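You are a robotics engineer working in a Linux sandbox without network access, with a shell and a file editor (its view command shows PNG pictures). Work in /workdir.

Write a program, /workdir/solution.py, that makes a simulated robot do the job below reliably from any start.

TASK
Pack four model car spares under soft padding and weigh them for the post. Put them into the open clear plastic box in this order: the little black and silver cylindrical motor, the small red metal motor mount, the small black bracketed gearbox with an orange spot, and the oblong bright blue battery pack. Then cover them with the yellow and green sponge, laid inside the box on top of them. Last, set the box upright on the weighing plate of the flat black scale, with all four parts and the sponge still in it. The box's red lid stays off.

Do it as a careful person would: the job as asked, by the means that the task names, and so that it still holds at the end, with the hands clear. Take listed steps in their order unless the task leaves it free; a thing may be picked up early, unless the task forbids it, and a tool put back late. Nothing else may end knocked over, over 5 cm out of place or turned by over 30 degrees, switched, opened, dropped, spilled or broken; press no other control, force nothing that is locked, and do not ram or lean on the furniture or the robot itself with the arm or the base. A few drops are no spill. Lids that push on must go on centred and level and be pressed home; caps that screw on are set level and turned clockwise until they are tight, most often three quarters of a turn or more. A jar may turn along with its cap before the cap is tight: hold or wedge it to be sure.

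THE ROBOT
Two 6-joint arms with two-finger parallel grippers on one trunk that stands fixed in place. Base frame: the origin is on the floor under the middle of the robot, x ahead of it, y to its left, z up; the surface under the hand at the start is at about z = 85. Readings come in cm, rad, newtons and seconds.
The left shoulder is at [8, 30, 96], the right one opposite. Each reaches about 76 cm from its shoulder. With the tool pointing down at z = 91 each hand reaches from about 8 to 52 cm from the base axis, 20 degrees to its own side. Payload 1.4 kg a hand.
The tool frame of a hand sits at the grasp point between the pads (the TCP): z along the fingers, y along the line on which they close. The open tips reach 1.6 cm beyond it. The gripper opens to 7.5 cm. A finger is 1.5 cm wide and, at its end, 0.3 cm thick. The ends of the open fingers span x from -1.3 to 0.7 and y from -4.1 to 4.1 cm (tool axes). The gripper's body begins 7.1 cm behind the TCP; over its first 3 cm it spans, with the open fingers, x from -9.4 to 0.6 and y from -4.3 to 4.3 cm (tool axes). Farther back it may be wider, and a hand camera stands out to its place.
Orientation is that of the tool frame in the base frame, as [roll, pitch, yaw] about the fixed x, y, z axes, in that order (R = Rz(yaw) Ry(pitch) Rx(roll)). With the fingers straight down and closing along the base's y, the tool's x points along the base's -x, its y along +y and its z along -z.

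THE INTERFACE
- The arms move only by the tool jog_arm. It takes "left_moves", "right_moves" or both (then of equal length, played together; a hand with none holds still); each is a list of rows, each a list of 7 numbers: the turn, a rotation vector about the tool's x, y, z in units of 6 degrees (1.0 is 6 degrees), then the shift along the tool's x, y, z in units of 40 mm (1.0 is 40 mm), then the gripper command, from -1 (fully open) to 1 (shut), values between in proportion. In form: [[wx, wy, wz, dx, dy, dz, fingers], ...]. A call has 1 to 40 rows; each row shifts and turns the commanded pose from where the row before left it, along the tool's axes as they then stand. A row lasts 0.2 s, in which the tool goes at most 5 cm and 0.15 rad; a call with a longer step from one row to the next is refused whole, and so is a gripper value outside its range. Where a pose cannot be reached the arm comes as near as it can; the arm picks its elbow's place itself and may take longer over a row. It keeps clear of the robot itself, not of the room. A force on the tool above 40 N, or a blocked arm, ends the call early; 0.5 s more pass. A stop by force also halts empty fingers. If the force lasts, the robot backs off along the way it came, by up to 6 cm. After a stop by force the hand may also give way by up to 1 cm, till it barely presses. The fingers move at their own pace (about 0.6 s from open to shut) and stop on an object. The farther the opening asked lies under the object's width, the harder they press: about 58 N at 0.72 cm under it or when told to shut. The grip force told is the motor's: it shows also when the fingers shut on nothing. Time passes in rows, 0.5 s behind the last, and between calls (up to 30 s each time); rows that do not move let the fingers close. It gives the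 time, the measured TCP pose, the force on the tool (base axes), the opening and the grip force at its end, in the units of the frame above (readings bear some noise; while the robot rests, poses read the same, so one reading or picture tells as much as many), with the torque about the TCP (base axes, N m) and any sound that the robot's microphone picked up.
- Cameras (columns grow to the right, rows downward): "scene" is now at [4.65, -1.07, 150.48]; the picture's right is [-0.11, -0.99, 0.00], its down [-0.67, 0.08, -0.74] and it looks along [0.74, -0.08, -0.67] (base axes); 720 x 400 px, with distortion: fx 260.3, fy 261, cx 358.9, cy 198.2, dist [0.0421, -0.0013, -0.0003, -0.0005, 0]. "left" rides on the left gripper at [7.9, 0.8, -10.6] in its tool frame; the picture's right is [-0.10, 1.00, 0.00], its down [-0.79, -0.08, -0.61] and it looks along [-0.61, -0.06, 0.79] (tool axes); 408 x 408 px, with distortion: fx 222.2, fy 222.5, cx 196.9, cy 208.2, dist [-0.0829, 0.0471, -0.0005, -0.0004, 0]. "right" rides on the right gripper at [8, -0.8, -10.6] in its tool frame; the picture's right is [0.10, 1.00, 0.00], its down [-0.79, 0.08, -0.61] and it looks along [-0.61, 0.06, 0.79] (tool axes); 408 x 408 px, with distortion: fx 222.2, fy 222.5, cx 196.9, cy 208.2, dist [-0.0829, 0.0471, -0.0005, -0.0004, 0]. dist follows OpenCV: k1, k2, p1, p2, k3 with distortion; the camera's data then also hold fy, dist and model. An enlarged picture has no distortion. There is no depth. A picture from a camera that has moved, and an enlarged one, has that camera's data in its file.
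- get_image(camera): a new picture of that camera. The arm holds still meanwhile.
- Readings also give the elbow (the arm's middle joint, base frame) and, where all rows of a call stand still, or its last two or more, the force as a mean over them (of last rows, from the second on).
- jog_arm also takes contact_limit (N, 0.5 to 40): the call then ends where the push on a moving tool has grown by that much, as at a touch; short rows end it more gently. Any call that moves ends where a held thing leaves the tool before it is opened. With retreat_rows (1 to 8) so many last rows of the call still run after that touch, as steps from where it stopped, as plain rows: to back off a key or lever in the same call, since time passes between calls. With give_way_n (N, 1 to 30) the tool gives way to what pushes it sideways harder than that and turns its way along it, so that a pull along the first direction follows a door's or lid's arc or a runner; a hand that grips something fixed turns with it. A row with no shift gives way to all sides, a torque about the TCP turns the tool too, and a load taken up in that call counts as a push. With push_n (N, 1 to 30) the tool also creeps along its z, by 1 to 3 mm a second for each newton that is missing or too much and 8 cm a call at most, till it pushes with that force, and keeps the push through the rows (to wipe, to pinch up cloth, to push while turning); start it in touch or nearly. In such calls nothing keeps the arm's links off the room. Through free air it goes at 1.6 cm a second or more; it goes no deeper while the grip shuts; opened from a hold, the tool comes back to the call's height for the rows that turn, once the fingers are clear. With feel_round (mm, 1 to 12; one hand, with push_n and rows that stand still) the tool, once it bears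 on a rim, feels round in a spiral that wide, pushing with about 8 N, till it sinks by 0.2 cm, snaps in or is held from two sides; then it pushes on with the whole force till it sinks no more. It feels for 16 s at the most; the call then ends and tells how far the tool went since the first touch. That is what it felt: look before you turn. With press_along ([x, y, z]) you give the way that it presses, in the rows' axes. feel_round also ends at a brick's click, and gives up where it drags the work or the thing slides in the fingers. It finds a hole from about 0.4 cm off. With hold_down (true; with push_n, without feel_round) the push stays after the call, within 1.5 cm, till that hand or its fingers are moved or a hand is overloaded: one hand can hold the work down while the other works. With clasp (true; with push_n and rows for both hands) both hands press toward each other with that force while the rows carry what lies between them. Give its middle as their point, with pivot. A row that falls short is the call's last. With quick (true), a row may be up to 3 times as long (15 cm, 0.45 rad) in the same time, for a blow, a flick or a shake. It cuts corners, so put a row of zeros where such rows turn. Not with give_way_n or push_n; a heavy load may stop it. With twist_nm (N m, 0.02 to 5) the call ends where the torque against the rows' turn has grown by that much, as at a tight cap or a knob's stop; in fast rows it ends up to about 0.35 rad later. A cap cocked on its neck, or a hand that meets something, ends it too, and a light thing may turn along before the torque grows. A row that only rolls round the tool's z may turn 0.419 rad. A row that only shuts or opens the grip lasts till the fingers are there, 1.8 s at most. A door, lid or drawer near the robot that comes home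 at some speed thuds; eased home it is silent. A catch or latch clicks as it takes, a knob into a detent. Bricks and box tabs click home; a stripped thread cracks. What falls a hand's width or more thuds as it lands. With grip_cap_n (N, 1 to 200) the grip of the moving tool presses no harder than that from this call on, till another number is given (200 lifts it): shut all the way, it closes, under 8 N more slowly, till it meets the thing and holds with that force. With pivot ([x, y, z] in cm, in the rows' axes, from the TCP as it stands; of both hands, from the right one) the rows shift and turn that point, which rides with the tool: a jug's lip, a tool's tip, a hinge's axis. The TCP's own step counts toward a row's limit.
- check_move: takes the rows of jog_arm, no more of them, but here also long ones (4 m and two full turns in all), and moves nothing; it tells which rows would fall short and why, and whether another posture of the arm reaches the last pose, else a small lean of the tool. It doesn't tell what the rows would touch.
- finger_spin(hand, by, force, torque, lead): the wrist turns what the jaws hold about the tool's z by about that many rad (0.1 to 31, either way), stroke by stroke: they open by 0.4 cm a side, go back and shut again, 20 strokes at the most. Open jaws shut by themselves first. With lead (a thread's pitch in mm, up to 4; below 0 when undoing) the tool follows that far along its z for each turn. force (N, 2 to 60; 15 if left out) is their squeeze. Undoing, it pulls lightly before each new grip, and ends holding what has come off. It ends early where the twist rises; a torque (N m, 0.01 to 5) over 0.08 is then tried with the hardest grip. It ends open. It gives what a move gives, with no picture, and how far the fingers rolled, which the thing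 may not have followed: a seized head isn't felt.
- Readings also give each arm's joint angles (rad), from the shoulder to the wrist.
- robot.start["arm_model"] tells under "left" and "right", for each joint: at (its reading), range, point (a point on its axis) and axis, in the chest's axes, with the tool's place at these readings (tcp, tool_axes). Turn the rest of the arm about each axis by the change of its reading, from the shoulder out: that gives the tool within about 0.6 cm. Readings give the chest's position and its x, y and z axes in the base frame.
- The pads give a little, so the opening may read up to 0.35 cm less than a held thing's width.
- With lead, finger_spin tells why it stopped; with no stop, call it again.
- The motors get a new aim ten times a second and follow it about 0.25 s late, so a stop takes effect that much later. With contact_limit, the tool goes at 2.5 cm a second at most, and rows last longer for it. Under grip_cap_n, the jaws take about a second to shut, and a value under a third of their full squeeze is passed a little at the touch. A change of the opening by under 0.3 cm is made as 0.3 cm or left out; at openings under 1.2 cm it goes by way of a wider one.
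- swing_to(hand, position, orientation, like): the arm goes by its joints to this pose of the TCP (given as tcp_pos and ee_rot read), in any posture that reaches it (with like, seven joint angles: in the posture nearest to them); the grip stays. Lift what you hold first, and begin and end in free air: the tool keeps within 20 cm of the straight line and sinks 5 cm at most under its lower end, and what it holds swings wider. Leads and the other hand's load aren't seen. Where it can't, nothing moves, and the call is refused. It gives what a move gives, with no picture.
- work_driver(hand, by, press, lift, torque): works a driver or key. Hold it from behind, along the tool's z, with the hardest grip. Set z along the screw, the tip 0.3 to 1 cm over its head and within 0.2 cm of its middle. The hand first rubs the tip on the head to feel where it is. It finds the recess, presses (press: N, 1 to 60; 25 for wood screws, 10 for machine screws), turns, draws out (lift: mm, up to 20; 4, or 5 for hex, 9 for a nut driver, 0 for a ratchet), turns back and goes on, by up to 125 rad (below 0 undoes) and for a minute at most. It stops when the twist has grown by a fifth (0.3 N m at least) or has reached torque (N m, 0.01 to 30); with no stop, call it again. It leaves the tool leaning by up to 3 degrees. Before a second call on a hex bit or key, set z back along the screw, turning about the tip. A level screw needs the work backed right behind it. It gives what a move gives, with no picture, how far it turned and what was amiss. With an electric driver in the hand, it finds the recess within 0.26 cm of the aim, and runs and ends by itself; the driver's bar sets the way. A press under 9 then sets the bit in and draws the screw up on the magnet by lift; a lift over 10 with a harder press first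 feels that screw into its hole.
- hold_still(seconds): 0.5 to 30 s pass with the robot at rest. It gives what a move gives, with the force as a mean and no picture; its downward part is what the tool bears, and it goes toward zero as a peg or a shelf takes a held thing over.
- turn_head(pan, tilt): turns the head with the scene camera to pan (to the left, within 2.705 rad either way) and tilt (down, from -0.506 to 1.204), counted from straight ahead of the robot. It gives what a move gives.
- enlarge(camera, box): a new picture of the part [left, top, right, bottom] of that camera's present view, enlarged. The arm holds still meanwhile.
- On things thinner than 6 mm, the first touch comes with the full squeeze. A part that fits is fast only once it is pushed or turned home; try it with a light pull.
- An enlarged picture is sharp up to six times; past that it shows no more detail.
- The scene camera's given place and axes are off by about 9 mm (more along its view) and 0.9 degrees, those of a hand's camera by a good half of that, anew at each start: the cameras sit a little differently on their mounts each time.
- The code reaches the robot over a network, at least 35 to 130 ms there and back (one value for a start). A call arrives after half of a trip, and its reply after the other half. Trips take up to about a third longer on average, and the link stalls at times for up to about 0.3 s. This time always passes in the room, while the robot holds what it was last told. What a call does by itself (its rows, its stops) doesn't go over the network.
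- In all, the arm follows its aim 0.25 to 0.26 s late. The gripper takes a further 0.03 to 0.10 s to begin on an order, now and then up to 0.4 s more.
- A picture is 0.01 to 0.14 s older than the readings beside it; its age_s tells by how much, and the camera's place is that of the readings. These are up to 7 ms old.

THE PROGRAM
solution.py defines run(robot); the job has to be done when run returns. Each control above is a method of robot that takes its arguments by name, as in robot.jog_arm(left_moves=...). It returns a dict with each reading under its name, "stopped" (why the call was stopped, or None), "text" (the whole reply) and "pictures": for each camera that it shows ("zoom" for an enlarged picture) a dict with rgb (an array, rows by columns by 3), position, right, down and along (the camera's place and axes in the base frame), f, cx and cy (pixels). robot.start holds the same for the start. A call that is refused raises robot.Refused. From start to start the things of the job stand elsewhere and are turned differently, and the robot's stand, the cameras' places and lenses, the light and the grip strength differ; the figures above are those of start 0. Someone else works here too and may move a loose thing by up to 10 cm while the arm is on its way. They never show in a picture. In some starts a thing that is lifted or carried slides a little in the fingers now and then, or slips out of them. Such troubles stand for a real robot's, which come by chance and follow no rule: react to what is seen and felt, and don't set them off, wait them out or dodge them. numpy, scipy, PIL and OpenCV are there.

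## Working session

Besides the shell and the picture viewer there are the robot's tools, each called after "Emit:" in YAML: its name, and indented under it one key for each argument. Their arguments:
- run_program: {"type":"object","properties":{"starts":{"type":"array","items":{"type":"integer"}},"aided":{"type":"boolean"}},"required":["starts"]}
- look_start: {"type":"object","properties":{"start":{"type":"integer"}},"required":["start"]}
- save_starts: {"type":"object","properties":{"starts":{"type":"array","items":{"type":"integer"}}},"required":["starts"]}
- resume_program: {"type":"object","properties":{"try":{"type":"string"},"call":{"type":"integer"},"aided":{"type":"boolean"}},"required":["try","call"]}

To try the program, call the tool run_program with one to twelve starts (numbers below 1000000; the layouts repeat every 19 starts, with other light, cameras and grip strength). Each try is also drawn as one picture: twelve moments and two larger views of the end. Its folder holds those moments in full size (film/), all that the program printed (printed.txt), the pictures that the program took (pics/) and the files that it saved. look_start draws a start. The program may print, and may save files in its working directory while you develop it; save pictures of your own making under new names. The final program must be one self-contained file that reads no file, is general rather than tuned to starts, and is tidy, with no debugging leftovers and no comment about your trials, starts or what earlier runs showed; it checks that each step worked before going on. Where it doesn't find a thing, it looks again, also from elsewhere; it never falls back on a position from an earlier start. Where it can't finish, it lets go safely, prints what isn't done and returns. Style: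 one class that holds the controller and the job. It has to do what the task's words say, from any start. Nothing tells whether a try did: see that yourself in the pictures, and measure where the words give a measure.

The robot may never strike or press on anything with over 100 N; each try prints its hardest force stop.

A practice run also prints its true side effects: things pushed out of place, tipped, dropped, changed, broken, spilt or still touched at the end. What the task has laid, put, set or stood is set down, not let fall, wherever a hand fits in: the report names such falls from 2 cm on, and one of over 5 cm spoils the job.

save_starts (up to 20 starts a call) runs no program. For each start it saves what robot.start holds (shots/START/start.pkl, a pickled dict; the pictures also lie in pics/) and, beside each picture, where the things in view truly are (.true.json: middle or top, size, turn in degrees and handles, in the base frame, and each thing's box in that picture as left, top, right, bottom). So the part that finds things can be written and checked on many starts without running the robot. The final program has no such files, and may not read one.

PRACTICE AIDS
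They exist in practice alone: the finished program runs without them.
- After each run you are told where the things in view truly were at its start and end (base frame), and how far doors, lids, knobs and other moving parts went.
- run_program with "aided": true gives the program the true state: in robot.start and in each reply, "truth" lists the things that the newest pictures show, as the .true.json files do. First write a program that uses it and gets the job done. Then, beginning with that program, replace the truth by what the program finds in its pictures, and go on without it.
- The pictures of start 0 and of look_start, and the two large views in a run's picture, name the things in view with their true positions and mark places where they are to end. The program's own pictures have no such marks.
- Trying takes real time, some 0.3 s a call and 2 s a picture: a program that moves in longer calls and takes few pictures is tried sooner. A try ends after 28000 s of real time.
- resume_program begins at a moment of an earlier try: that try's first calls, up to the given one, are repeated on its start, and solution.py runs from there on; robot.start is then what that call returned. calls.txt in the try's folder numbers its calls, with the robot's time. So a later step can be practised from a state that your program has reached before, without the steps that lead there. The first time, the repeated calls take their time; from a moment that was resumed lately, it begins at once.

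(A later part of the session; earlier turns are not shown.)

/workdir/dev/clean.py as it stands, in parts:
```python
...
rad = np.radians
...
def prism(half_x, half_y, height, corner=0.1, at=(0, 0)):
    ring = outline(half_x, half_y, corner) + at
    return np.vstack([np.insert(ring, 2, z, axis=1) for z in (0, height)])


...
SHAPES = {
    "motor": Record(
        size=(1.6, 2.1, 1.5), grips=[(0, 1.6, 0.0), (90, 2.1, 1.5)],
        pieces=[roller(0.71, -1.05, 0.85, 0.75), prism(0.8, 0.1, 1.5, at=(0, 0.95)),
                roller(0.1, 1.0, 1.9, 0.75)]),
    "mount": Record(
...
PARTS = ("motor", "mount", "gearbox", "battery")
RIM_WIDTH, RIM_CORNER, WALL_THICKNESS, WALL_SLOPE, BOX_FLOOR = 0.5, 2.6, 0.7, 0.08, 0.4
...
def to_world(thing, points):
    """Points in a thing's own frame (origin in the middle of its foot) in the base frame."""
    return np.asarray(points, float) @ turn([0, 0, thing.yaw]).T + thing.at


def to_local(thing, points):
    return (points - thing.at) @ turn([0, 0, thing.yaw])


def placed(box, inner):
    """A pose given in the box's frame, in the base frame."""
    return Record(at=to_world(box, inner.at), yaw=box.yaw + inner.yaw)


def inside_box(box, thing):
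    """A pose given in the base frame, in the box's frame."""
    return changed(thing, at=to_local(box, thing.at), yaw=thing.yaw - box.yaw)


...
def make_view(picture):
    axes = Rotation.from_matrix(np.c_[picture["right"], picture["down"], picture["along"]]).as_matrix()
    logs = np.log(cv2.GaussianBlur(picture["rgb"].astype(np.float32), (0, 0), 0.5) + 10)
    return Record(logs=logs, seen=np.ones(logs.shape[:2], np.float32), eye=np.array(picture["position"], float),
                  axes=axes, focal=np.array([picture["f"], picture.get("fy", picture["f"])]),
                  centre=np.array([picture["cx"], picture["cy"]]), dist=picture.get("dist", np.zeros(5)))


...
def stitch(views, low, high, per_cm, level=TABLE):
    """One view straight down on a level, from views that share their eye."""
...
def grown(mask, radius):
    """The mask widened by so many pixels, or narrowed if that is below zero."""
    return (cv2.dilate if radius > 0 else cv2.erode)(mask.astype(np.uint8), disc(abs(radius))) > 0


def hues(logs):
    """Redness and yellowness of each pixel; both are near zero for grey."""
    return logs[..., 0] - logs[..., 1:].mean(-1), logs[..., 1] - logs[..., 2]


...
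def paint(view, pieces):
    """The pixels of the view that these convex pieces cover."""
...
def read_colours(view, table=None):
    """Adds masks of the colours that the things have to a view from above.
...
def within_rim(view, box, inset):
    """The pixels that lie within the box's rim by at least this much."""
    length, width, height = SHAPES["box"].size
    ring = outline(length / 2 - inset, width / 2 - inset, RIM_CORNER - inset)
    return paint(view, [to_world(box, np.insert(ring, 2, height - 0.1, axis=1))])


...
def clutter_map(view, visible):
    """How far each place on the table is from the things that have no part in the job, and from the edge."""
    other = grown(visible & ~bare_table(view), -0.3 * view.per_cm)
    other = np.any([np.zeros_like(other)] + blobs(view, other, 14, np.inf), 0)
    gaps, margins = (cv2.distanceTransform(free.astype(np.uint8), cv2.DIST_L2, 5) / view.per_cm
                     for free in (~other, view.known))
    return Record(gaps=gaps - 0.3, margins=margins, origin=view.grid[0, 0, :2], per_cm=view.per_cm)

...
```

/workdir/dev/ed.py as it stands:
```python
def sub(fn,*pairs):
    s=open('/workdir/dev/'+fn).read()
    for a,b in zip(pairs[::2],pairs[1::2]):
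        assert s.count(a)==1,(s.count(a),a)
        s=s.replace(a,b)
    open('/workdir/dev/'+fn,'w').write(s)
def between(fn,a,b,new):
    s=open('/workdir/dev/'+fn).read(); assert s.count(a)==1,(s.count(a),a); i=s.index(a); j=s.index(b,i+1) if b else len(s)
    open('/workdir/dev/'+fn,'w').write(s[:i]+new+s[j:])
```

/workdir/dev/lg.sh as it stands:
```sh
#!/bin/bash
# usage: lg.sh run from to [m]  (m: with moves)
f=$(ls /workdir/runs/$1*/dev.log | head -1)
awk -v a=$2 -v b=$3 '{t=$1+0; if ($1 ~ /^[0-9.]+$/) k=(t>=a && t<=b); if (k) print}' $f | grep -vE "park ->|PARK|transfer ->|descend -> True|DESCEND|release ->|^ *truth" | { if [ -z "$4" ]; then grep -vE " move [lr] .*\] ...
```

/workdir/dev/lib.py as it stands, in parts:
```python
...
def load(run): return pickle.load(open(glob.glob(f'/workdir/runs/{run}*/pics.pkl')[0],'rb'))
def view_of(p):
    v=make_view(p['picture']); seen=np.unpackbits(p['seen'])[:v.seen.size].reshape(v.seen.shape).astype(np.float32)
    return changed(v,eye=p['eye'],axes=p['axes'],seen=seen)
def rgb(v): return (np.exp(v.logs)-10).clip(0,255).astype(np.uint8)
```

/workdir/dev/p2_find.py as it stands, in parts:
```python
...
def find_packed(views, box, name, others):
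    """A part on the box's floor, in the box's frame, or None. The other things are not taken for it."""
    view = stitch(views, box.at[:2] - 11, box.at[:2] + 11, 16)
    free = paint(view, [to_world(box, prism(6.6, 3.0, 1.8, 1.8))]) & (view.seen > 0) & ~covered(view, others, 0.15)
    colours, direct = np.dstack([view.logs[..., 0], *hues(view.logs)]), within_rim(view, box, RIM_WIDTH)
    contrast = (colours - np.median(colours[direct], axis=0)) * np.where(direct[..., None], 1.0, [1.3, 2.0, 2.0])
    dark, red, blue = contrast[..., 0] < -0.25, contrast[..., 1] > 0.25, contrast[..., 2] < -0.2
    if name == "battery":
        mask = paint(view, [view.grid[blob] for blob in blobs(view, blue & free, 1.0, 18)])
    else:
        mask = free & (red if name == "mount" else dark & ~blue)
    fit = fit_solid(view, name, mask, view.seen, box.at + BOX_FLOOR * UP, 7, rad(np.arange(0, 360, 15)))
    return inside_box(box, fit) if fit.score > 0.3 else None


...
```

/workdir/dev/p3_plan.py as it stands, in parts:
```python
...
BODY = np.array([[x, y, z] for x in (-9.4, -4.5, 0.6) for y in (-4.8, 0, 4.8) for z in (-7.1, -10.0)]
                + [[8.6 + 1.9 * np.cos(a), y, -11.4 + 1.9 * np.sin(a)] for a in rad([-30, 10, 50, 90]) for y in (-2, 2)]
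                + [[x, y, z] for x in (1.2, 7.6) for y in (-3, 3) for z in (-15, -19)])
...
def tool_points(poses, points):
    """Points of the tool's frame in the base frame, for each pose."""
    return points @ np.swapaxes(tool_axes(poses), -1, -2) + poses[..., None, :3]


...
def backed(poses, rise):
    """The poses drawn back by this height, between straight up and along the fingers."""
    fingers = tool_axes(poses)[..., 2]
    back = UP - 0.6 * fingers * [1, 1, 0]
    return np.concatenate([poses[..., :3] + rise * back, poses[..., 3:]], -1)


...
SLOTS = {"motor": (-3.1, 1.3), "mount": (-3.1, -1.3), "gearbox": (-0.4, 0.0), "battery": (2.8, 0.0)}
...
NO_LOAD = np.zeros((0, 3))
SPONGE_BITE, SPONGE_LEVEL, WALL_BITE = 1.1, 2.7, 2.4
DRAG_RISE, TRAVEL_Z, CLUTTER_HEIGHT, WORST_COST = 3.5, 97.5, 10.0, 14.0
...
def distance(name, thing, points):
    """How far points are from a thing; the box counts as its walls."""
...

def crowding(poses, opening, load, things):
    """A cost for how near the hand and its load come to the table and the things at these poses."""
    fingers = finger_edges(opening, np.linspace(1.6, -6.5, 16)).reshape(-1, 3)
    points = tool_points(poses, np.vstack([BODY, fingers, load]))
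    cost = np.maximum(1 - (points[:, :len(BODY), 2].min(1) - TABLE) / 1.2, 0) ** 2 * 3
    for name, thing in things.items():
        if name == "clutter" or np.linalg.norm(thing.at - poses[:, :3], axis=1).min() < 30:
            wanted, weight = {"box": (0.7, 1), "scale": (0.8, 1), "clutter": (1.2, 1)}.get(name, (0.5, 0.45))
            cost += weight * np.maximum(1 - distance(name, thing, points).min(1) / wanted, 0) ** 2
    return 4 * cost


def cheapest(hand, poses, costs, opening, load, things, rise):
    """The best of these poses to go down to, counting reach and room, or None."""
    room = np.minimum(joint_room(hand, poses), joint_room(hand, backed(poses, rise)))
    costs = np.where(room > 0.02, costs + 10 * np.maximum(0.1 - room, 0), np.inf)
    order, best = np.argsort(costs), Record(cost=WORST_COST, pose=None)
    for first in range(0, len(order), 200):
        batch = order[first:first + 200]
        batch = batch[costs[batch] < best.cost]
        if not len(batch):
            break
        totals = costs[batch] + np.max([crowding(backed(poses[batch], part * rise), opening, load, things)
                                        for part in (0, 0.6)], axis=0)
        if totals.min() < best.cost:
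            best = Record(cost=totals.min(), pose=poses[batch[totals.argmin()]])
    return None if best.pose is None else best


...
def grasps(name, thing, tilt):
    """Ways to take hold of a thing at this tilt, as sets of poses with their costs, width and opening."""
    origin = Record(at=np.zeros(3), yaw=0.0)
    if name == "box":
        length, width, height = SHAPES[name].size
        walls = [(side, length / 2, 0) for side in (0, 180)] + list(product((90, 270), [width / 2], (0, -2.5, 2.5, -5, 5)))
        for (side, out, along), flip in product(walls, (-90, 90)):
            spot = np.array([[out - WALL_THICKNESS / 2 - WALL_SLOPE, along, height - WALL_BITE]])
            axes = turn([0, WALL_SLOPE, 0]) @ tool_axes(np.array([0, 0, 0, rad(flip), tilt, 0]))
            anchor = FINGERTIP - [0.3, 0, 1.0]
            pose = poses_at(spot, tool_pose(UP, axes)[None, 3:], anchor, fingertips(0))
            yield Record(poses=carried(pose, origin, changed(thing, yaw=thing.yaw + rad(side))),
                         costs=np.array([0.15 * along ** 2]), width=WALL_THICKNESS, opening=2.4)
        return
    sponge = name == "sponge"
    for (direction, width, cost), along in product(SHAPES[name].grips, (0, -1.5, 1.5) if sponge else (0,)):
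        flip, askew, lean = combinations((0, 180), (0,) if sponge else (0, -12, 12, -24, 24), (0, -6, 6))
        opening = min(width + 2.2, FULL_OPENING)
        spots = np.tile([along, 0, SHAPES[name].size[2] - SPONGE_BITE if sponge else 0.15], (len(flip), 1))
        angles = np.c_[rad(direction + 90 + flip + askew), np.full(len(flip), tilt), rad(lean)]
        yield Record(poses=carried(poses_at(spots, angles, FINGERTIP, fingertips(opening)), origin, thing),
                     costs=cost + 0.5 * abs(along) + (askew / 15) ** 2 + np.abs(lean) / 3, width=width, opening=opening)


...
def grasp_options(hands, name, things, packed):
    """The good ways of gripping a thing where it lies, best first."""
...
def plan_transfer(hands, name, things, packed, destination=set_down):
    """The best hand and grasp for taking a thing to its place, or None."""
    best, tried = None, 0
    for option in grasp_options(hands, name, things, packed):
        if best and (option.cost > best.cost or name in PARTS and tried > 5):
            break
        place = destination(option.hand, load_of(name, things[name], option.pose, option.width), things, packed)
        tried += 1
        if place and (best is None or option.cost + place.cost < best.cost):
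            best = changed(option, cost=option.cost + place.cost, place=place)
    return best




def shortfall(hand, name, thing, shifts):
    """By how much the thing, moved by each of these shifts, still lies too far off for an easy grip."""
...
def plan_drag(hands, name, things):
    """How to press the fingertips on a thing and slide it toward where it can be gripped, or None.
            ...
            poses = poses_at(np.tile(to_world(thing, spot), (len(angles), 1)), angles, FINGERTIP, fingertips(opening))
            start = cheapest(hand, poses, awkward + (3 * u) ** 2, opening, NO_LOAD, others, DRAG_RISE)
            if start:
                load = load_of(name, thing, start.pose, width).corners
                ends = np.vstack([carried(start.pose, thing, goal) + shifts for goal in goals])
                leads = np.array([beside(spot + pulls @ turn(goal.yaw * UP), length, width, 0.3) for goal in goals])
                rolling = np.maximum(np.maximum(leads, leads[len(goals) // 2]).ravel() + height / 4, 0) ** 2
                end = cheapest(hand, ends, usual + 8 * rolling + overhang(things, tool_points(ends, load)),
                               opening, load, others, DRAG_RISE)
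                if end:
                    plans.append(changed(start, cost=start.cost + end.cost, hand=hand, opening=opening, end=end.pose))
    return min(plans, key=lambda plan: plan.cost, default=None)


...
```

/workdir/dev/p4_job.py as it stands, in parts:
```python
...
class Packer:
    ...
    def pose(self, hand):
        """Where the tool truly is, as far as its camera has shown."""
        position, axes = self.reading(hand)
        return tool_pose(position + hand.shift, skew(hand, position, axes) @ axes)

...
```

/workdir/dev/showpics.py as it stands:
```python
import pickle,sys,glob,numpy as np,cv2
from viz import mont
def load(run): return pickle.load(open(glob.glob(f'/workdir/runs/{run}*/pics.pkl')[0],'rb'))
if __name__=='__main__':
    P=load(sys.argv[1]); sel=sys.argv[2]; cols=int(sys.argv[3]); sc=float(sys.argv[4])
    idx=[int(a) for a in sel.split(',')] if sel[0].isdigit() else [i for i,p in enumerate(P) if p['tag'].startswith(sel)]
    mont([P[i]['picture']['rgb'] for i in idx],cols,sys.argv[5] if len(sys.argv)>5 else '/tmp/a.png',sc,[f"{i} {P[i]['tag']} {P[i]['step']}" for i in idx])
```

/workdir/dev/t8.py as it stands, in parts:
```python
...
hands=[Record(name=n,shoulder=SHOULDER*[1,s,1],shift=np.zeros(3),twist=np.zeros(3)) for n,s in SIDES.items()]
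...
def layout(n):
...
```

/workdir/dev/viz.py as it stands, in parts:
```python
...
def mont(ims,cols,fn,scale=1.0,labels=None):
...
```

```bash
cd /workdir/dev; W=200 ./lg.sh 012_start52 267 298 m | grep -vE "register|pic |fit_box|find_scale|find_sponge|fit_small"; W=200 ./lg.sh 012_start52 346 364 m | grep -vE "register|pic |fit_box|find_scale|find_sponge|fit_small";  W=200 ./lg.sh 012_start52 410 500 | grep -vE "register|pic |fit_box|find_scale|find_sponge|fit_small|bias"; grep -n "pic" ../runs/012_start52/dev.log | awk '$2>260 && $2<400' | cut -c1-50; ls ../runs/012_start52/ ../runs/012_start52/film
```

```text
 267.1 move l [22.00 55.00 101.00 | 57 10 0] err [0.2 0.39 0.12] [-0.2 -0. -0.3] w7.49 F [ 2. 0. -0.] 
 267.1 survey box:(54.54,-8.52 y-48 s0.70) scale:(67.75,4.49 y46 s0.91) sponge:(76.45,-24.47 y66 s0.92) 
 267.1 IS_PLACED battery (3.65,-0.43,0.7 y340 s0.00)
 267.1 find_packed battery -> (3.50,-0.01,0.4 y176 s0.84)
 267.1 is_placed -> True
 267.1 TRANSFER sponge
 267.1 IS_PLACED sponge None
 267.1 is_placed -> False
 267.1 plan_transfer sponge -> None
 267.1 DRAW_NEARER sponge
 267.1 plan_drag sponge -> <cost 7.1 [76.07 -26.24 89.18 | -79 26 56] right>
 267.1 viewpoint -> <cost 0.0 [74.26 -26.07 92.68 | -79 26 56] right>
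 275.3 move r [74.26 -26.07 97.50 | -79 26 56] err [-0.07 -0.34 0.48] [-0.3 -0. 0.1] w7.47 F [3. 0. 2.] 
 276.2 move r [74.26 -26.07 92.68 | -79 26 56] err [ 0.06 -0.04 0.35] [-0.4 0. 0.6] w7.47 F [5. 0. 2.] 
 276.2 bias [-0.1 0.37 0.52] [-2.34 0.53 -2.39]
 277.1 move r [74.33 -26.10 96.00 | -80 26 57] err [-0.06 0.01 -1.73] [ 0.7 -0.2 -1.5] w6.13 F [ 5. -1. -0.] 
 277.9 move r [74.26 -26.07 96.00 | -79 26 56] err [-0.12 -0.03 -0.86] [ 0.3 -0.2 -1.2] w4.67 F [11. -0. -0.] 
 279.0 move r [74.26 -26.07 92.68 | -79 26 56] err [0.2 0.03 1.4 ] [-0.5 0.2 1.4] w2.27 F [ 0. -1. -3.] 
 281.1 move r [76.07 -26.24 90.38 | -79 26 56] err [-0.05 0.12 0.72] [-0.2 0.3 0.5] w0.29 F [-1. 0. 1.] 
 281.9 move r [76.07 -26.24 90.38 | -79 26 56] err [0.09 0.05 0.18] [-0.1 0.1 0.1] w0.29 F [-4. 0. 2.] 
 283.4 move r [76.07 -26.24 87.18 | -79 26 56] err [0.54 0.04 1.64] [-1.2 0.5 2.5] w0.29 F [-5. 0. 3.] 
 287.6 move r [65.57 -18.74 88.82 | -79 26 56] err [ 0.78 -0.79 -0.1 ] [-1.8 -0.3 1.5] w0.27 F [6. 0. 1.] 
 288.7 move r [66.56 -19.50 90.72 | -82 25 60] err [-0.6 0. -1.66] [ 1.5 -0.1 -3.3] w0.29 F [ 1. -1. -2.] 
 289.9 move r [64.53 -19.33 92.22 | -81 25 58] err [-0.3 0.37 -0.41] [ 1.3 -0.2 -1.1] w0.29 F [ 7. 1. -3.] 
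 290.9 move r [64.23 -18.96 97.50 | -80 25 57] err [-0.27 0.09 -0.48] [ 0.4 0.1 -0.7] w7.50 F [ 0. -1. -2.] 
 296.4 move r [22.00 -55.00 101.00 | -57 10 0] err [ 0.61 -0.16 0.16] [0.2 0.1 1. ] w7.50 F [ 4. -2. 2.] 
 297.2 move r [22.00 -55.00 101.00 | -57 10 0] err [-0.22 0.12 -0. ] [-0.1 -0.4 0. ] w7.50 F [ 5. -5. 4.] 
 297.2 draw_nearer -> None
 297.2 survey box:(48.68,-2.55 y-60 s0.65) scale:(67.75,4.37 y46 s0.92) sponge:(66.60,-18.04 y57 s0.93) 
 297.2 IS_PLACED sponge None
 297.2 is_placed -> False
 297.2 plan_transfer sponge -> None
 297.2 FETCH_BOX
 297.2 plan_transfer box -> <cost 2.6 [44.49 3.91 90.37 | 32 25 -5] left>
 297.2 PICK box <cost 2.6 [44.49 3.91 90.37 | 32 25 -5] left>
 297.2 viewpoint -> <cost 2.0 [41.84 -1.07 98.50 | 23 30 0] left>
 346.5 move r [57.54 -16.54 98.50 | 51 35 0] err [-0.01 0.08 0.23] [ 0.5 0.1 -0.3] w7.50 F [-8. -1. -3.] 
 346.5 bias [-0.04 0.19 0.39] [-2.59 0.48 -2.2 ]
 346.5 refit sponge OK
 348.4 move r [64.28 -20.48 96.57 | 417 50 -6] err [-0.12 0.24 -0.16] [-0.7 -0.4 0.7] w7.50 F [-8. 0. -1.] 
 348.4 bias [-0.27 0.34 0.42] [-2.83 0.3 -2.61]
 351.5 move r [65.79 -18.74 91.57 | 417 50 -6] err [-0. -0.26 0.13] [ 0.5 0.4 -0.2] w7.50 F [-2. -0. -0.] 
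 352.7 move r [66.21 -18.25 90.17 | 417 50 -6] err [ 0.06 0.09 -0.13] [-0. 0.1 0.1] w7.50 F [-10. -1. -1.] 
 353.8 move r [66.63 -17.76 88.77 | 417 50 -6] err [-0.02 -0.05 0.12] [-0.3 -0.1 0.4] w7.50 F [-0. -0. 1.] 
 359.4 fingers 0.0 {'grip_cap_n': 8.0} -> w0.13 grip 24.7 pose [66.86 -17.45 89.12 | 57 51 -6] F [5. 0. 2.] 
 361.1 fingers 7.5 {} -> w7.49 grip 0.0 pose [66.85 -17.39 88.93 | 58 51 -6] F [-3. 0. -0.] 
 362.3 move r [67.05 -17.35 90.93 | 59 52 -9] err [-0.24 -0.26 -1.33] [-1.7 -1.4 2. ] w7.49 F [13. 0. -0.] 
 363.6 move r [64.28 -20.48 96.57 | 417 50 -6] err [ 0. 0.17 -0.67] [-0.6 -0.6 0.4] w7.49 F [-0. 0. -3.] 
 363.6 pick -> False
 410.8 RELEASE right [44.42 5.58 92.31 | 120 51 -11]
 412.5 fingers 6.2 {} -> w6.22 grip 0.0 pose [44.40 5.60 92.45 | 120 51 -11] F [3. 0. 1.] 
 417.7 fingers 7.5 {} -> w7.50 grip 0.1 pose [45.14 3.13 98.34 | 121 51 -12] F [-1. 1. 1.] 
 417.7 put -> (-0.83,-0.00,2.9 y180 s0.00)
 425.4 survey box:(44.75,5.50 y-60 s0.68) scale:(67.62,4.37 y46 s0.92) 
 425.4 IS_PLACED sponge (-0.83,-0.00,2.9 y180 s0.00)
 425.4 find_cover -> (-0.84,0.14,1.8 y-4 s0.96)
 425.4 is_placed -> True
 425.4 TRANSFER box
 425.4 IS_PLACED box None
 425.4 is_placed -> False
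 425.4 plan_transfer box -> <cost 1.0 [40.51 11.91 90.12 | 35 50 -7] left>
 425.4 PICK box <cost 1.0 [40.51 11.91 90.12 | 35 50 -7] left>
 425.4 viewpoint -> <cost 1.5 [41.67 3.88 98.50 | 28 20 0] left>
 432.3 refit box OK
 441.9 fingers 0.0 {'grip_cap_n': 200.0} -> w0.67 grip 58.1 pose [40.67 11.95 90.22 | 35 50 -7] F [ 1. -1. 3.] 
 444.4 pick -> True
 444.4 PUT left
 444.4 AIM_AT_SCALE left
 449.7 aim_at_scale -> [62.77 9.74 92.02 | 391 50 -7]
 452.9 RELEASE left [62.77 9.74 92.02 | 391 50 -7]
 454.5 fingers 2.0 {} -> w1.95 grip 0.0 pose [63.13 9.73 91.87 | 32 50 -8] F [-3. 0. 1.] 
 459.1 fingers 7.5 {} -> w7.50 grip 0.1 pose [60.95 9.13 96.61 | 31 50 -7] F [-1. 1. -1.] 
 459.1 put -> (13.35,17.77,2.0 y356 s0.00)
 466.0 survey box:(66.16,3.11,86.8 y-67 s0.44) scale:(67.75,4.12 y45 s0.94) 
 466.0 IS_PLACED box (13.35,17.77,2.0 y356 s0.00)
 466.0 is_placed -> True
 466.0 IS_PLACED sponge
 466.0 find_cover -> (-0.85,0.04,1.8 y-4 s0.94)
 466.0 is_placed -> True
 466.0 END cpu 60
311: 267.1     pic 25 zoom100
319: 267.1     pic 26 zoom36
333: 276.2     pic 27 lookr
350: 297.2     pic 28 zoom100
367: 308.4     pic 29 lookl
374: 311.7     pic 30 lookl
386: 321.6 pick -> True
408: 339.5     pic 31 zoom100
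424: 346.5     pic 32 lookr
430: 348.4     pic 33 lookr
441: 363.6 pick -> False
446: 369.8     pic 34 zoom100
461: 375.8     pic 35 lookr
468: 378.8     pic 36 lookr
481: 394.5 pick -> True
../runs/012_start52/:
calls.txt
dev.log
film
film.png
pics
pics.pkl
printed.txt
solution.py

../runs/012_start52/film:
00_0s.png
01_18s.png
02_56s.png
03_76s.png
04_110s.png
05_137s.png
06_182s.png
07_221s.png
08_275s.png
09_325s.png
10_406s.png
11_467s.png
```

```bash
cd /workdir/dev; ./lg.sh 012_start48 50 500 | grep -E "put ->|find_packed|find_cover|DRAW|plan_drag|pick ->|fingers 0.0|survey|FETCH" | cut -c1-150
```

```text
 62.0 fingers 0.0 {'grip_cap_n': 25.0} -> w1.51 grip 21.1 pose [39.73 10.80 86.89 | -45 26 -0] F [-0. 2. 4.] 
 64.8 pick -> True
 80.6 put -> (-3.12,0.88,0.7 y90 s0.00)
 88.8 survey box:(51.68,-5.93 y-47 s0.66) scale:(67.64,4.77 y46 s0.95) sponge:(74.01,-17.25 y110 s0.91) battery:(51.67,23.17 y117 s0.92 sh0.30) mount:
 88.8 find_packed motor -> (-6.31,-1.55,0.4 y186 s0.65)
 108.0 fingers 0.0 {'grip_cap_n': 25.0} -> w1.33 grip 23.8 pose [58.86 16.96 86.62 | 25 30 -0] F [-1. -0. 1.] 
 112.0 pick -> True
 131.8 put -> (-2.41,-1.32,0.4 y440 s0.00)
 139.1 survey box:(51.46,-5.86 y-46 s0.67) scale:(67.64,4.77 y45 s0.94) sponge:(74.00,-17.24 y110 s0.91) battery:(51.67,23.17 y117 s0.92 sh0.30) gearb
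 139.1 find_packed mount -> (-1.78,-1.15,0.4 y103 s0.68)
 163.6 fingers 0.0 {'grip_cap_n': 25.0} -> w2.30 grip 21.3 pose [50.23 8.49 86.62 | -72 25 -0] F [-3. 2. 2.] 
 167.1 pick -> True
 188.2 put -> (-0.35,0.83,0.6 y-20 s0.00)
 195.9 survey box:(51.39,-5.86 y-45 s0.67) scale:(67.64,4.77 y46 s0.95) sponge:(74.39,-17.36 y110 s0.91) battery:(51.67,23.17 y117 s0.92 sh0.30) 
 195.9 find_packed gearbox -> (-0.36,0.44,0.4 y-37 s0.73)
 216.6 fingers 0.0 {'grip_cap_n': 25.0} -> w2.19 grip 26.5 pose [51.31 23.61 86.61 | -62 30 -0] F [2. 1. 3.] 
 219.6 pick -> True
 243.6 put -> (3.78,0.04,0.7 y520 s0.00)
 252.4 survey box:(51.32,-5.93 y-44 s0.63) scale:(67.64,4.77 y46 s0.95) sponge:(74.01,-17.25 y110 s0.91) 
 252.4 find_packed battery -> (3.67,-0.08,0.4 y164 s0.90)
 252.4 DRAW_NEARER sponge
 252.4 plan_drag sponge -> <cost 4.1 [73.58 -17.21 89.18 | 11 57 0] right>
 286.0 survey box:(51.32,-5.93 y-44 s0.60) scale:(67.64,4.65 y45 s0.96) sponge:(63.37,-14.29 y153 s0.88) 
 305.2 fingers 0.0 {'grip_cap_n': 8.0} -> w2.86 grip 5.1 pose [61.50 -13.15 89.16 | -28 41 7] F [1. 1. 1.] 
 312.4 pick -> False
 318.1 survey box:(51.32,-5.93 y-44 s0.61) scale:(67.64,4.65 y45 s0.95) sponge:(61.27,-13.88 y164 s0.88) 
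 335.5 fingers 0.0 {'grip_cap_n': 8.0} -> w3.37 grip 5.0 pose [62.14 -14.09 88.83 | -17 35 0] F [-1. 0. 2.] 
 340.6 pick -> True
 365.1 put -> (-0.71,-0.04,2.8 y180 s0.00)
 370.9 survey box:(50.04,-4.93 y-46 s0.65) scale:(67.64,4.65 y45 s0.96) 
 370.9 find_cover -> (0.21,0.22,1.8 y0 s0.86)
 387.4 fingers 0.0 {'grip_cap_n': 200.0} -> w0.97 grip 54.3 pose [44.48 0.26 90.36 | 50 56 -9] F [-1. -0. 2.] 
 391.0 pick -> True
 406.2 put -> (5.41,18.17,2.1 y361 s0.00)
 414.0 survey box:(66.08,2.89,86.8 y-52 s0.53) scale:(67.39,4.40 y45 s0.94) 
 414.0 find_cover -> (0.20,0.10,1.8 y-8 s0.88)
```

```bash
cd /workdir/dev; cat lib.py | head -30; cat > /tmp/c.py <<'E'
import sys; sys.path.insert(0,'/workdir/dev')
from lib import *
box=Record(at=np.array([54.54,-8.52,85]),yaw=rad(-48))
a=np.r_[76.6,-26.2,88.8,rad([-80,26,58])]; b=np.r_[66.35,-19.5,88.7,rad([-81,26,58])]
for t in np.linspace(0,1,6):
    p=a+(b-a)*t
    pts=tool_points(p,BODY); d=distance('box',box,pts); k=d.argmin()
    print(round(t,1),d.min().round(2),pts[k].round(1),BODY[k].round(1), 'lowest',pts[:,2].min().round(1))
E
python /tmp/c.py; python showpics.py 012_start52 25,28,27,33 2 0.9
```

```text
import pickle,glob,sys,time
exec(open('/workdir/dev/p1_head.py').read()+open('/workdir/dev/p2_find.py').read()+open('/workdir/dev/p3_plan.py').read())
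from viz import mont
np.set_printoptions(suppress=True,precision=2,linewidth=200)
def load(run): return pickle.load(open(glob.glob(f'/workdir/runs/{run}*/pics.pkl')[0],'rb'))
def view_of(p):
    v=make_view(p['picture']); seen=np.unpackbits(p['seen'])[:v.seen.size].reshape(v.seen.shape).astype(np.float32)
    return changed(v,eye=p['eye'],axes=p['axes'],seen=seen)
def rgb(v): return (np.exp(v.logs)-10).clip(0,255).astype(np.uint8)
0.0 3.07 [ 57.4 -19.3  92.2] [  7.6  -3.  -19. ] lowest 87.7
0.2 1.77 [ 63.1 -13.8  91.7] [ 10.2   2.  -12.4] lowest 87.7
0.4 -0.21 [ 59.2 -14.3  88.6] [ 10.2  -2.  -12.4] lowest 87.7
0.6 -0.02 [ 54.8 -15.4  90.3] [  7.6  -3.  -15. ] lowest 87.6
0.8 0.56 [ 52.8 -14.   90.2] [  7.6  -3.  -15. ] lowest 87.6
1.0 1.13 [ 50.8 -12.7  90.2] [  7.6  -3.  -15. ] lowest 87.6
```

View /tmp/a.png

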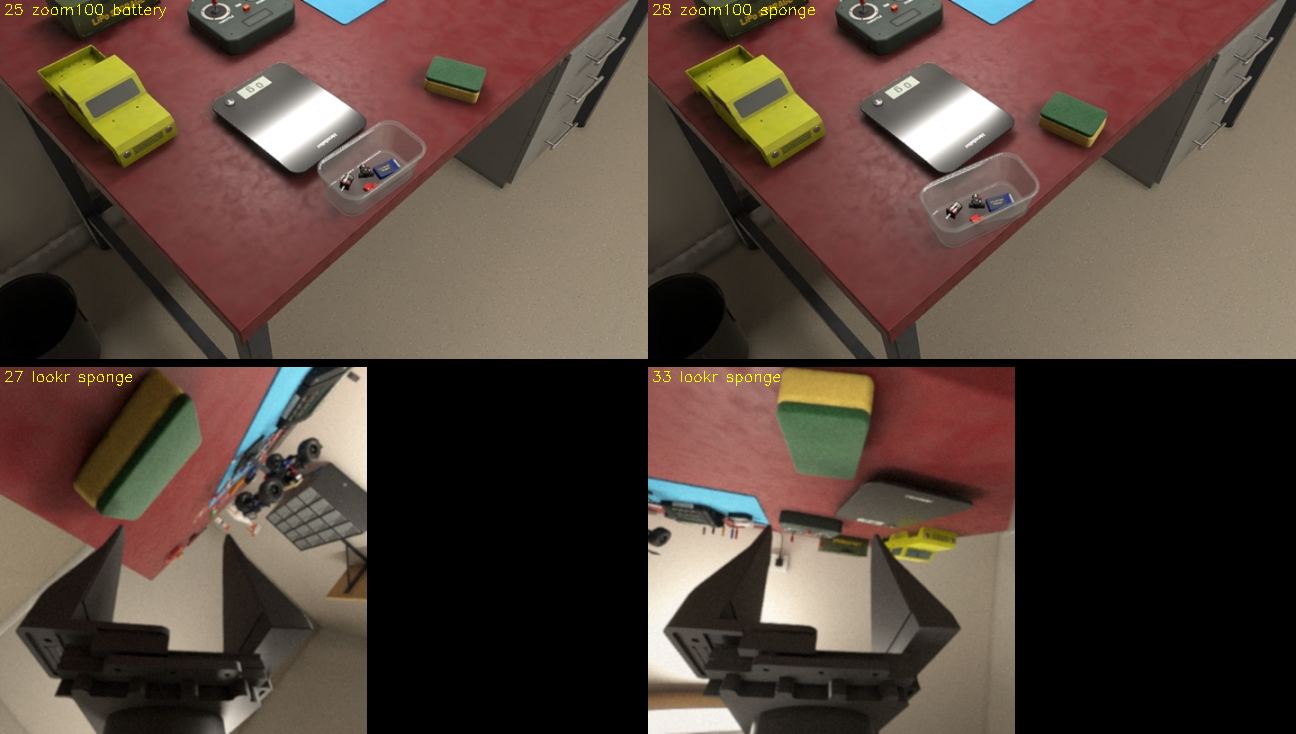

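```bash
cd /workdir/dev; cat t13.py; python - <<'E'
from lib import *
ims=[];labs=[]
for run in ('012_start52','012_start48'):
    P=load(run)
    for i,p in enumerate(P):
        if p['tag']=='zoom36' and p['step'] in('motor','battery'):
            box=p['things']['box']; v=view_of(p)
            view=stitch([v], box.at[:2] - 11, box.at[:2] + 11, 16)
            free = paint(view, [to_world(box, prism(6.6, 3.0, 1.8, 1.8))]) & (view.seen > 0)
            colours, direct = np.dstack([view.logs[..., 0], *hues(view.logs)]), within_rim(view, box, RIM_WIDTH)
            contrast = (colours - np.median(colours[direct], axis=0)) * np.where(direct[..., None], 1.0, [1.3, 2.0, 2.0])
            dark, red, blue = contrast[..., 0] < -0.25, contrast[..., 1] > 0.25, contrast[..., 2] < -0.2
            ims.append(np.clip(rgb(view)*1.6,0,255).astype(np.uint8)); m=np.dstack([free*60+(dark&free)*195,free*60+direct*50,free*60+(blue&free)*195]).astype(np.uint8); ims.append(m); labs+=[f'{run} {i}','']
mont(ims,4,'/tmp/a.png',0.9,labs)
E
```

```text
exec(open('lib.py').read())
for run in ('006','007_start2','007_start1','007_start7','007_start8'):
    P=load(run); packed={}; o=run+' '
    Z=[p for p in P if p['tag'] in('zoom33','zoom50') and p['step']]
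    steps=[*PARTS,'sponge','box']
    for k,name in enumerate(steps[:5]):
        pre=[p for p in Z if p['step']==name]; post=[p for p in Z if p['step']==steps[k+1]]
        if not post: break
        f=lambda p:(find_cover([view_of(p)],p['things']['box']) if name=='sponge' else find_packed([view_of(p)],p['things']['box'],name,{**{k:t for k,t in p['things'].items() if k in PARTS},**{k:placed(p['things']['box'],t) for k,t in packed.items()}}))
        a,b=f(pre[0]),f(post[0]); fm=lambda r:'None' if r is None else '(%.1f,%.1f y%.0f s%.2f)'%(*r.at[:2],np.degrees(r.yaw),r.score)
        o+=f'{name[:3]} {fm(a)}>{fm(b)} '
        if b: packed[name]=b
    print(o)
```

View /tmp/a.png

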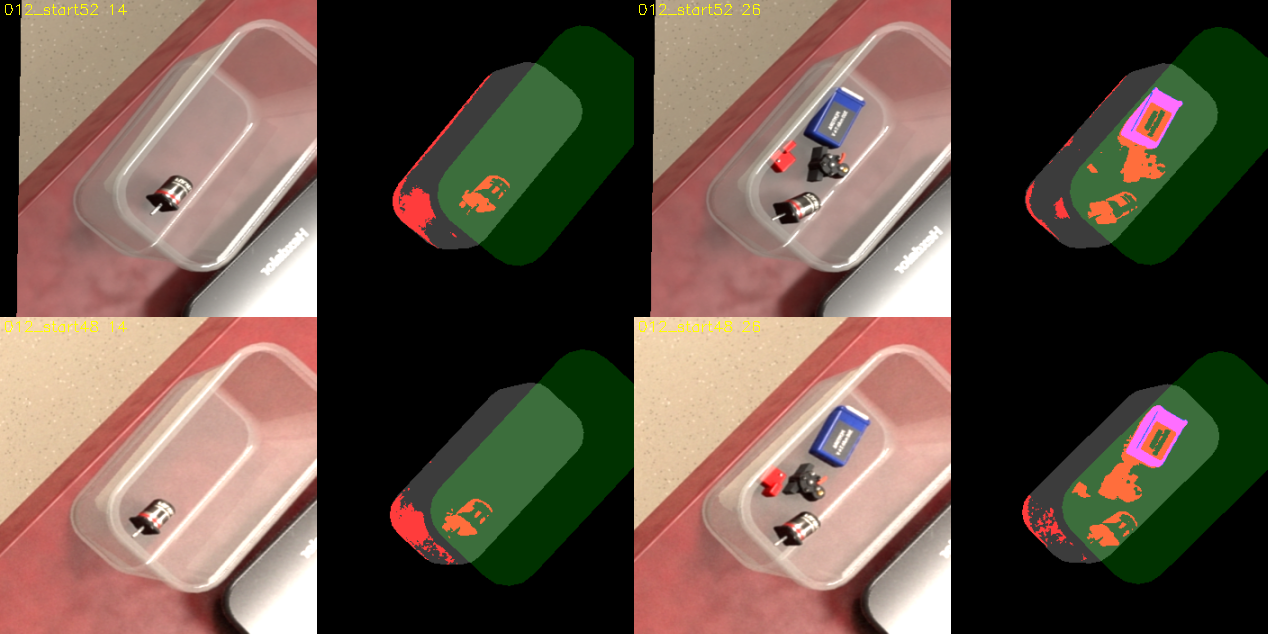

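```bash
cd /workdir/dev; cat > t18.py <<'E'
from lib import *
N={'motor': 'brushless motor', 'mount': 'motor mount', 'gearbox': 'small bracketed gearbox', 'battery': 'small battery pack'}
def cases():
    for d in sorted(glob.glob('/workdir/runs/0*/pics.pkl')):
        run=d.split('/')[3]
        if int(run[:3])<6: continue
        P=load(run)
        for i,p in enumerate(P):
            if p['tag'] in('zoom33','zoom36') and p['step'] in PARTS and 'box' in p['things']:
                yield run,i,p
if __name__=='__main__':
    ims=[];labs=[]
    for run,i,p in cases():
        if p['step']!='motor' and p['step']!='gearbox': continue
        box=p['things']['box']; view=stitch([view_of(p)], box.at[:2] - 11, box.at[:2] + 11, 10)
        free = paint(view, [to_world(box, prism(6.6, 3.0, 1.8, 1.8))]) & (view.seen > 0)
        direct=within_rim(view, box, RIM_WIDTH)
        c=view.logs[...,0]-np.median(view.logs[...,0][direct])
        m=cv2.applyColorMap(np.clip(-c*200,0,255).astype(np.uint8),cv2.COLORMAP_JET)[...,::-1]*free[...,None]
        ims.append(np.where(free[...,None]&(c<-0.12)[...,None],m,rgb(view)).astype(np.uint8)); labs.append(f'{run[:3]}_{run[9:]} {i}')
    mont(ims,8,'/tmp/a.png',0.75,labs); print(len(ims))
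E
python t18.py
```

```text
31
```

View /tmp/a.png

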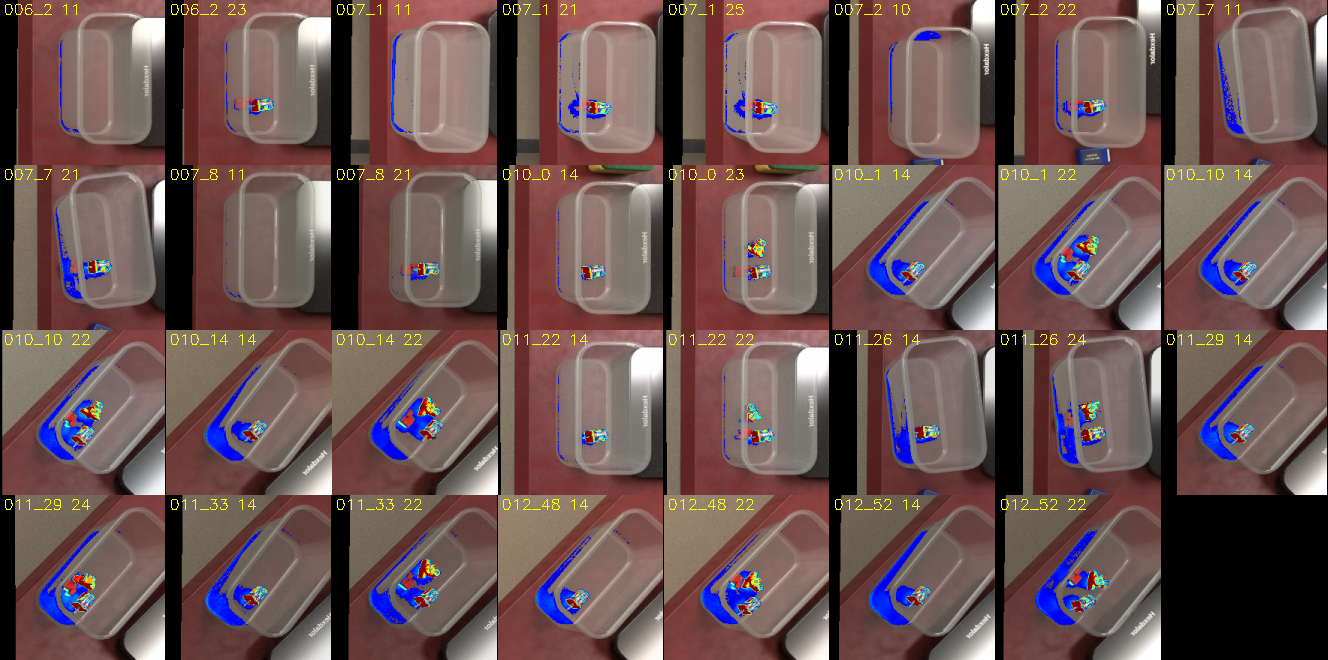

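```bash
cd /workdir/dev; python - <<'E'
from ed import *
sub('p2_find.py',
'''    contrast = (colours - np.median(colours[direct], axis=0)) * np.where(direct[..., None], 1.0, [1.3, 2.0, 2.0])
    dark, red, blue = contrast[..., 0] < -0.25, contrast[..., 1] > 0.25, contrast[..., 2] < -0.2
''','''    contrast = (colours - np.median(colours[direct], axis=0)) * np.where(direct[..., None], 1.0, [1.0, 2.0, 2.0])
    dark, red, blue = contrast[..., 0] < -0.38, contrast[..., 1] > 0.25, contrast[..., 2] < -0.2
''',
'''        mask = free & (red if name == "mount" else dark & ~blue)
''','''        mask = grown(grown(free & (red if name == "mount" else dark & ~blue), 3), -3)
''')
sub('p3_plan.py',
'''def crowding(poses, opening, load, things):''','''def crowding(poses, opening, load, things, caution):''',
'''distance(name, thing, points).min(1) / wanted, 0) ** 2''','''distance(name, thing, points).min(1) / wanted / caution, 0) ** 2''',
'''def cheapest(hand, poses, costs, opening, load, things, rise):
    """The best of these poses to go down to, counting reach and room, or None."""
''','''def cheapest(hand, poses, costs, opening, load, things, rise, start=None):
    """The best of these poses to go down to, or to slide to from a start, counting reach and room; or None."""
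''',
'''        totals = costs[batch] + np.max([crowding(backed(poses[batch], part * rise), opening, load, things)
                                        for part in (0, 0.6)], axis=0)
''','''        if start is None:
            ways = [crowding(backed(poses[batch], part * rise), opening, load, things, 1) for part in (0, 0.6)]
        else:
            ways = [2 * crowding(start + part * (poses[batch] - start), opening, load, things, 2.5)
                    for part in np.linspace(0.2, 1, 5)]
        totals = costs[batch] + np.max(ways, axis=0)
''',
'''                               opening, load, others, DRAG_RISE)
''','''                               opening, load, others, DRAG_RISE, start.pose)
''',
'SPONGE_BITE, SPONGE_LEVEL, WALL_BITE = 1.1, 2.7, 2.4','SPONGE_BITE, SPONGE_LEVEL, WALL_BITE = 1.6, 2.9, 2.4',
'''        spots = np.tile([along, 0, SHAPES[name].size[2] - SPONGE_BITE if sponge else 0.15], (len(flip), 1))
''','''        level = SHAPES[name].size[2] - SPONGE_BITE - 0.04 * np.abs(lean) if sponge else np.full(len(lean), 0.15)
        spots = np.c_[np.full(len(lean), along), 0 * lean, level]
''',
'''    return best




def shortfall''','''    return best


def shortfall''')
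E
cat > t19.py <<'E'
from t18 import *
fm=lambda r:'None' if r is None else '(%.1f,%.1f s%.2f)'%(*r.at[:2],r.score)
last=None
for run,i,p in cases():
    box=p['things']['box']; name=p['step']
    others={**{k:t for k,t in p['things'].items() if k in PARTS and k!=name},**{k:placed(box,t) for k,t in p['packed'].items() if k!=name}}
    r=find_packed([view_of(p)],box,name,others); t=p['truth'].get(N[name]); tr='-'
    if t:
        l=to_local(box,np.array(t['centre'])); tr='(%.1f,%.1f)'%tuple(l[:2]) if abs(l[0])<7 and abs(l[1])<4 else 'out'
        if r is not None and tr!='out' and np.linalg.norm(l[:2]-r.at[:2])<1.0: tr='ok'
    if run!=last: print('\n'+run,end=' ')
    last=run; print(name[:3],fm(r),tr,end=' | ')
E
python t19.py; cat t16.py
```

```text
006_start2 mot None out | mou None out | gea None out | bat None out | 
007_start1 mot None out | mou None out | gea None out | gea None out | bat None out | 
007_start2 mot None out | mou None out | gea None out | bat None out | 
007_start7 mot None out | mou None out | gea None out | bat None out | 
007_start8 mot None out | mou None out | gea None out | bat None out | 
010_start0 mot (-3.1,0.9 s0.59) ok | mou (-3.1,-1.7 s0.72) ok | gea (0.3,0.7 s0.76) ok | bat (3.9,-0.0 s0.88) ok | 
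010_start1 mot (-2.9,1.5 s0.55) ok | mou (-2.1,-0.9 s0.79) ok | gea (0.8,0.3 s0.84) ok | bat (5.3,0.2 s0.86) ok | 
010_start10 mot (-2.9,1.5 s0.55) ok | mou (-2.1,-0.9 s0.79) ok | gea (0.8,0.3 s0.84) ok | bat (5.3,0.2 s0.86) ok | 
010_start14 mot (-1.9,1.5 s0.62) ok | mou (-1.8,-0.6 s0.84) ok | gea (1.1,0.8 s0.83) ok | bat (4.8,1.9 s0.73) (3.9,1.3) | 
011_start22 mot (-3.1,1.3 s0.65) ok | mou (-2.8,-1.1 s0.66) ok | gea (-0.1,-0.2 s0.59) ok | bat (2.9,-0.3 s0.78) ok | 
011_start26 mot (-2.8,0.9 s0.71) ok | mou (-0.9,-1.9 s0.73) ok | gea (-0.0,0.9 s0.83) ok | bat (3.2,0.5 s0.73) ok | 
011_start29 mot (-2.7,1.0 s0.62) ok | mou (-2.5,-0.8 s0.78) ok | gea (-0.3,0.4 s0.72) ok | bat (3.5,0.1 s0.93) ok | 
011_start33 mot (-1.9,1.5 s0.72) ok | mou (-1.5,-0.7 s0.77) ok | gea (1.4,0.4 s0.83) ok | bat (5.7,0.5 s0.78) (4.8,-0.2) | 
012_start48 mot (-2.9,1.0 s0.52) ok | mou (-1.8,-1.2 s0.70) ok | gea (-0.3,0.4 s0.73) ok | bat (3.7,-0.1 s0.90) ok | 
012_start52 mot (-2.0,1.5 s0.61) ok | mou (-0.6,-0.8 s0.64) ok | gea (0.8,1.9 s0.78) ok | bat (3.5,-0.0 s0.84) ok | src=open("t8.py").read(); exec(src[:src.index('for n in ([int')])
def world(n):
    th=layout(n); st=pickle.load(open(f'../shots/{n}/start.pkl','rb')); v=read_colours(stitch([make_view(st['pictures']['scene'])],np.array([28.,-58]),np.array([92.,50]),8))
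    th['clutter']=clutter_map(v,v.known&False); return th
if __name__=='__main__':
  hands[1].twist=rad([-3.2,0.5,-2.3]); hands[1].shift=np.array([.25,.47,.7])
  for n in (10,14):
    th=world(n)
    packed={k:Record(at=np.r_[SLOTS[k],.4],yaw=0) for k in PARTS}
    for k in PARTS: th.pop(k)
    for i in range(4):
        p=plan_transfer(hands,'sponge',th,packed)
        if p: print('  transfer',p.cost,np.degrees(p.pose[3:])); break
        t0=time.time(); p=plan_drag(hands,'sponge',th)
        if not p: print('none'); break
        s=th['sponge']; f=lambda q:Record(at=q[:3],yaw=q[3]); th['sponge']=placed(f(p.end),inside_box(f(p.pose),s))
        print(n,'%.1fs'%(time.time()-t0),p.cost,p.pose[:3],np.degrees(p.pose[3:]),p.end[:3],np.degrees(p.end[3:]),th['sponge'].at,np.degrees(th['sponge'].yaw))
```

```bash
cd /workdir/dev; cat > t16.py <<'E'
src=open("t8.py").read(); exec(src[:src.index('for n in ([int')])
def world(n):
    th=layout(n); st=pickle.load(open(f'../shots/{n}/start.pkl','rb')); v=read_colours(stitch([make_view(st['pictures']['scene'])],np.array([28.,-58]),np.array([92.,50]),8))
    th['clutter']=clutter_map(v,v.known&False); return th
def fetch(th,packed):
    t0=time.time(); p=plan_transfer(hands,'box',th,packed,set_nearer)
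    if not p: print('  nofetch'); return
    f=lambda q:Record(at=q[:3],yaw=q[3]); th['box']=placed(f(p.place.pose),inside_box(f(p.pose),th['box'])); print('  fetch %.1fs'%(time.time()-t0),p.cost,th['box'].at,np.degrees(th['box'].yaw))
if __name__=='__main__':
  hands[1].twist=rad([-3.2,0.5,-2.3]); hands[1].shift=np.array([.25,.47,.7])
  for n,pre in ((10,0),(14,0),(10,1),(14,1)):
    th=world(n); print(n,pre)
    packed={k:Record(at=np.r_[SLOTS[k],.4],yaw=0) for k in PARTS}
    for k in PARTS: th.pop(k)
    if pre: fetch(th,packed)
    for i in range(4):
        p=plan_transfer(hands,'sponge',th,packed)
        if p: print('  transfer',p.cost,np.degrees(p.pose[3:]),np.degrees(p.place.pose[3:])); break
        print('  grasps',len(grasp_options(hands,'sponge',th,packed)))
        t0=time.time(); p=plan_drag(hands,'sponge',th)
        if not p: print('none'); break
        s=th['sponge']; f=lambda q:Record(at=q[:3],yaw=q[3]); th['sponge']=placed(f(p.end),inside_box(f(p.pose),s))
        print('  drag %.1fs'%(time.time()-t0),p.cost,p.pose[:3],np.degrees(p.pose[3:]),p.end[:3],np.degrees(p.end[3:]),th['sponge'].at,np.degrees(th['sponge'].yaw))
E
python t16.py
```

```text
10 0
  grasps 0
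  drag 2.8s 5.41046821098494 [ 74.  -19.5  89.2] [ 9.9 57.5  0. ] [ 63.3 -15.   89.2] [54.9 57.5  0. ] [ 62.7 -13.5  85. ] 156.00000000000003
  transfer 7.582698629374091 [336.  40.   6.] [312.  45.   6.]
14 0
  grasps 0
  drag 1.9s 7.4146826009236175 [ 76.  -28.2  89.2] [ 88.   25.7 -56.3] [ 65.5 -23.7  89.2] [ 88.   25.7 -56.3] [ 66.2 -20.4  85. ] 68.99999999999999
  grasps 0
  drag 2.6s 2.822808768941665 [ 66.7 -21.1  89.4] [ 9.1 42.5  0. ] [ 65.  -19.7  89.4] [-5.9 42.5  0. ] [ 64.7 -18.9  85. ] 53.999999999999986
  grasps 11
  drag 2.8s 2.5883619082938543 [ 66.  -17.3  89.4] [10.7 42.5  0. ] [ 64.9 -19.2  89.4] [-4.3 42.5  0. ] [ 63.2 -20.4  85. ] 38.99999999999999
  grasps 16
  drag 2.8s 1.2843334866410583 [ 62.9 -21.1  89.5] [ 9.5 35.  -0. ] [ 62.9 -18.1  89.5] [ 9.5 35.  -0. ] [ 63.2 -17.4  85. ] 38.99999999999999
10 1
  fetch 3.3s 2.047765906729573 [44.5  4.  85. ] -48.000000000000014
  grasps 0
  drag 2.4s 5.41046821098494 [ 74.  -19.5  89.2] [ 9.9 57.5  0. ] [ 63.3 -15.   89.2] [54.9 57.5  0. ] [ 62.7 -13.5  85. ] 156.00000000000003
  grasps 14
  drag 2.8s 1.4362199260233393 [ 61.9 -13.7  89.5] [16.2 37.5  0. ] [ 58.9 -12.2  89.5] [16.2 37.5  0. ] [ 59.7 -12.   85. ] 156.00000000000003
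  transfer 6.134405687428585 [336.  50.   0.] [312.  45.   0.]
14 1
  fetch 1.9s 1.3119166904600057 [43.   2.5 85. ] -53.000000000000014
  grasps 0
  drag 1.5s 5.567019212710763 [ 76.9 -25.4  89.1] [-80.9  26.3  59. ] [ 63.4 -19.4  89.1] [-80.9  26.3  59. ] [ 63.2 -18.9  85. ] 68.99999999999999
  transfer 9.34256348378057 [429.  50.  -6.] [487.  40. -11.]
```

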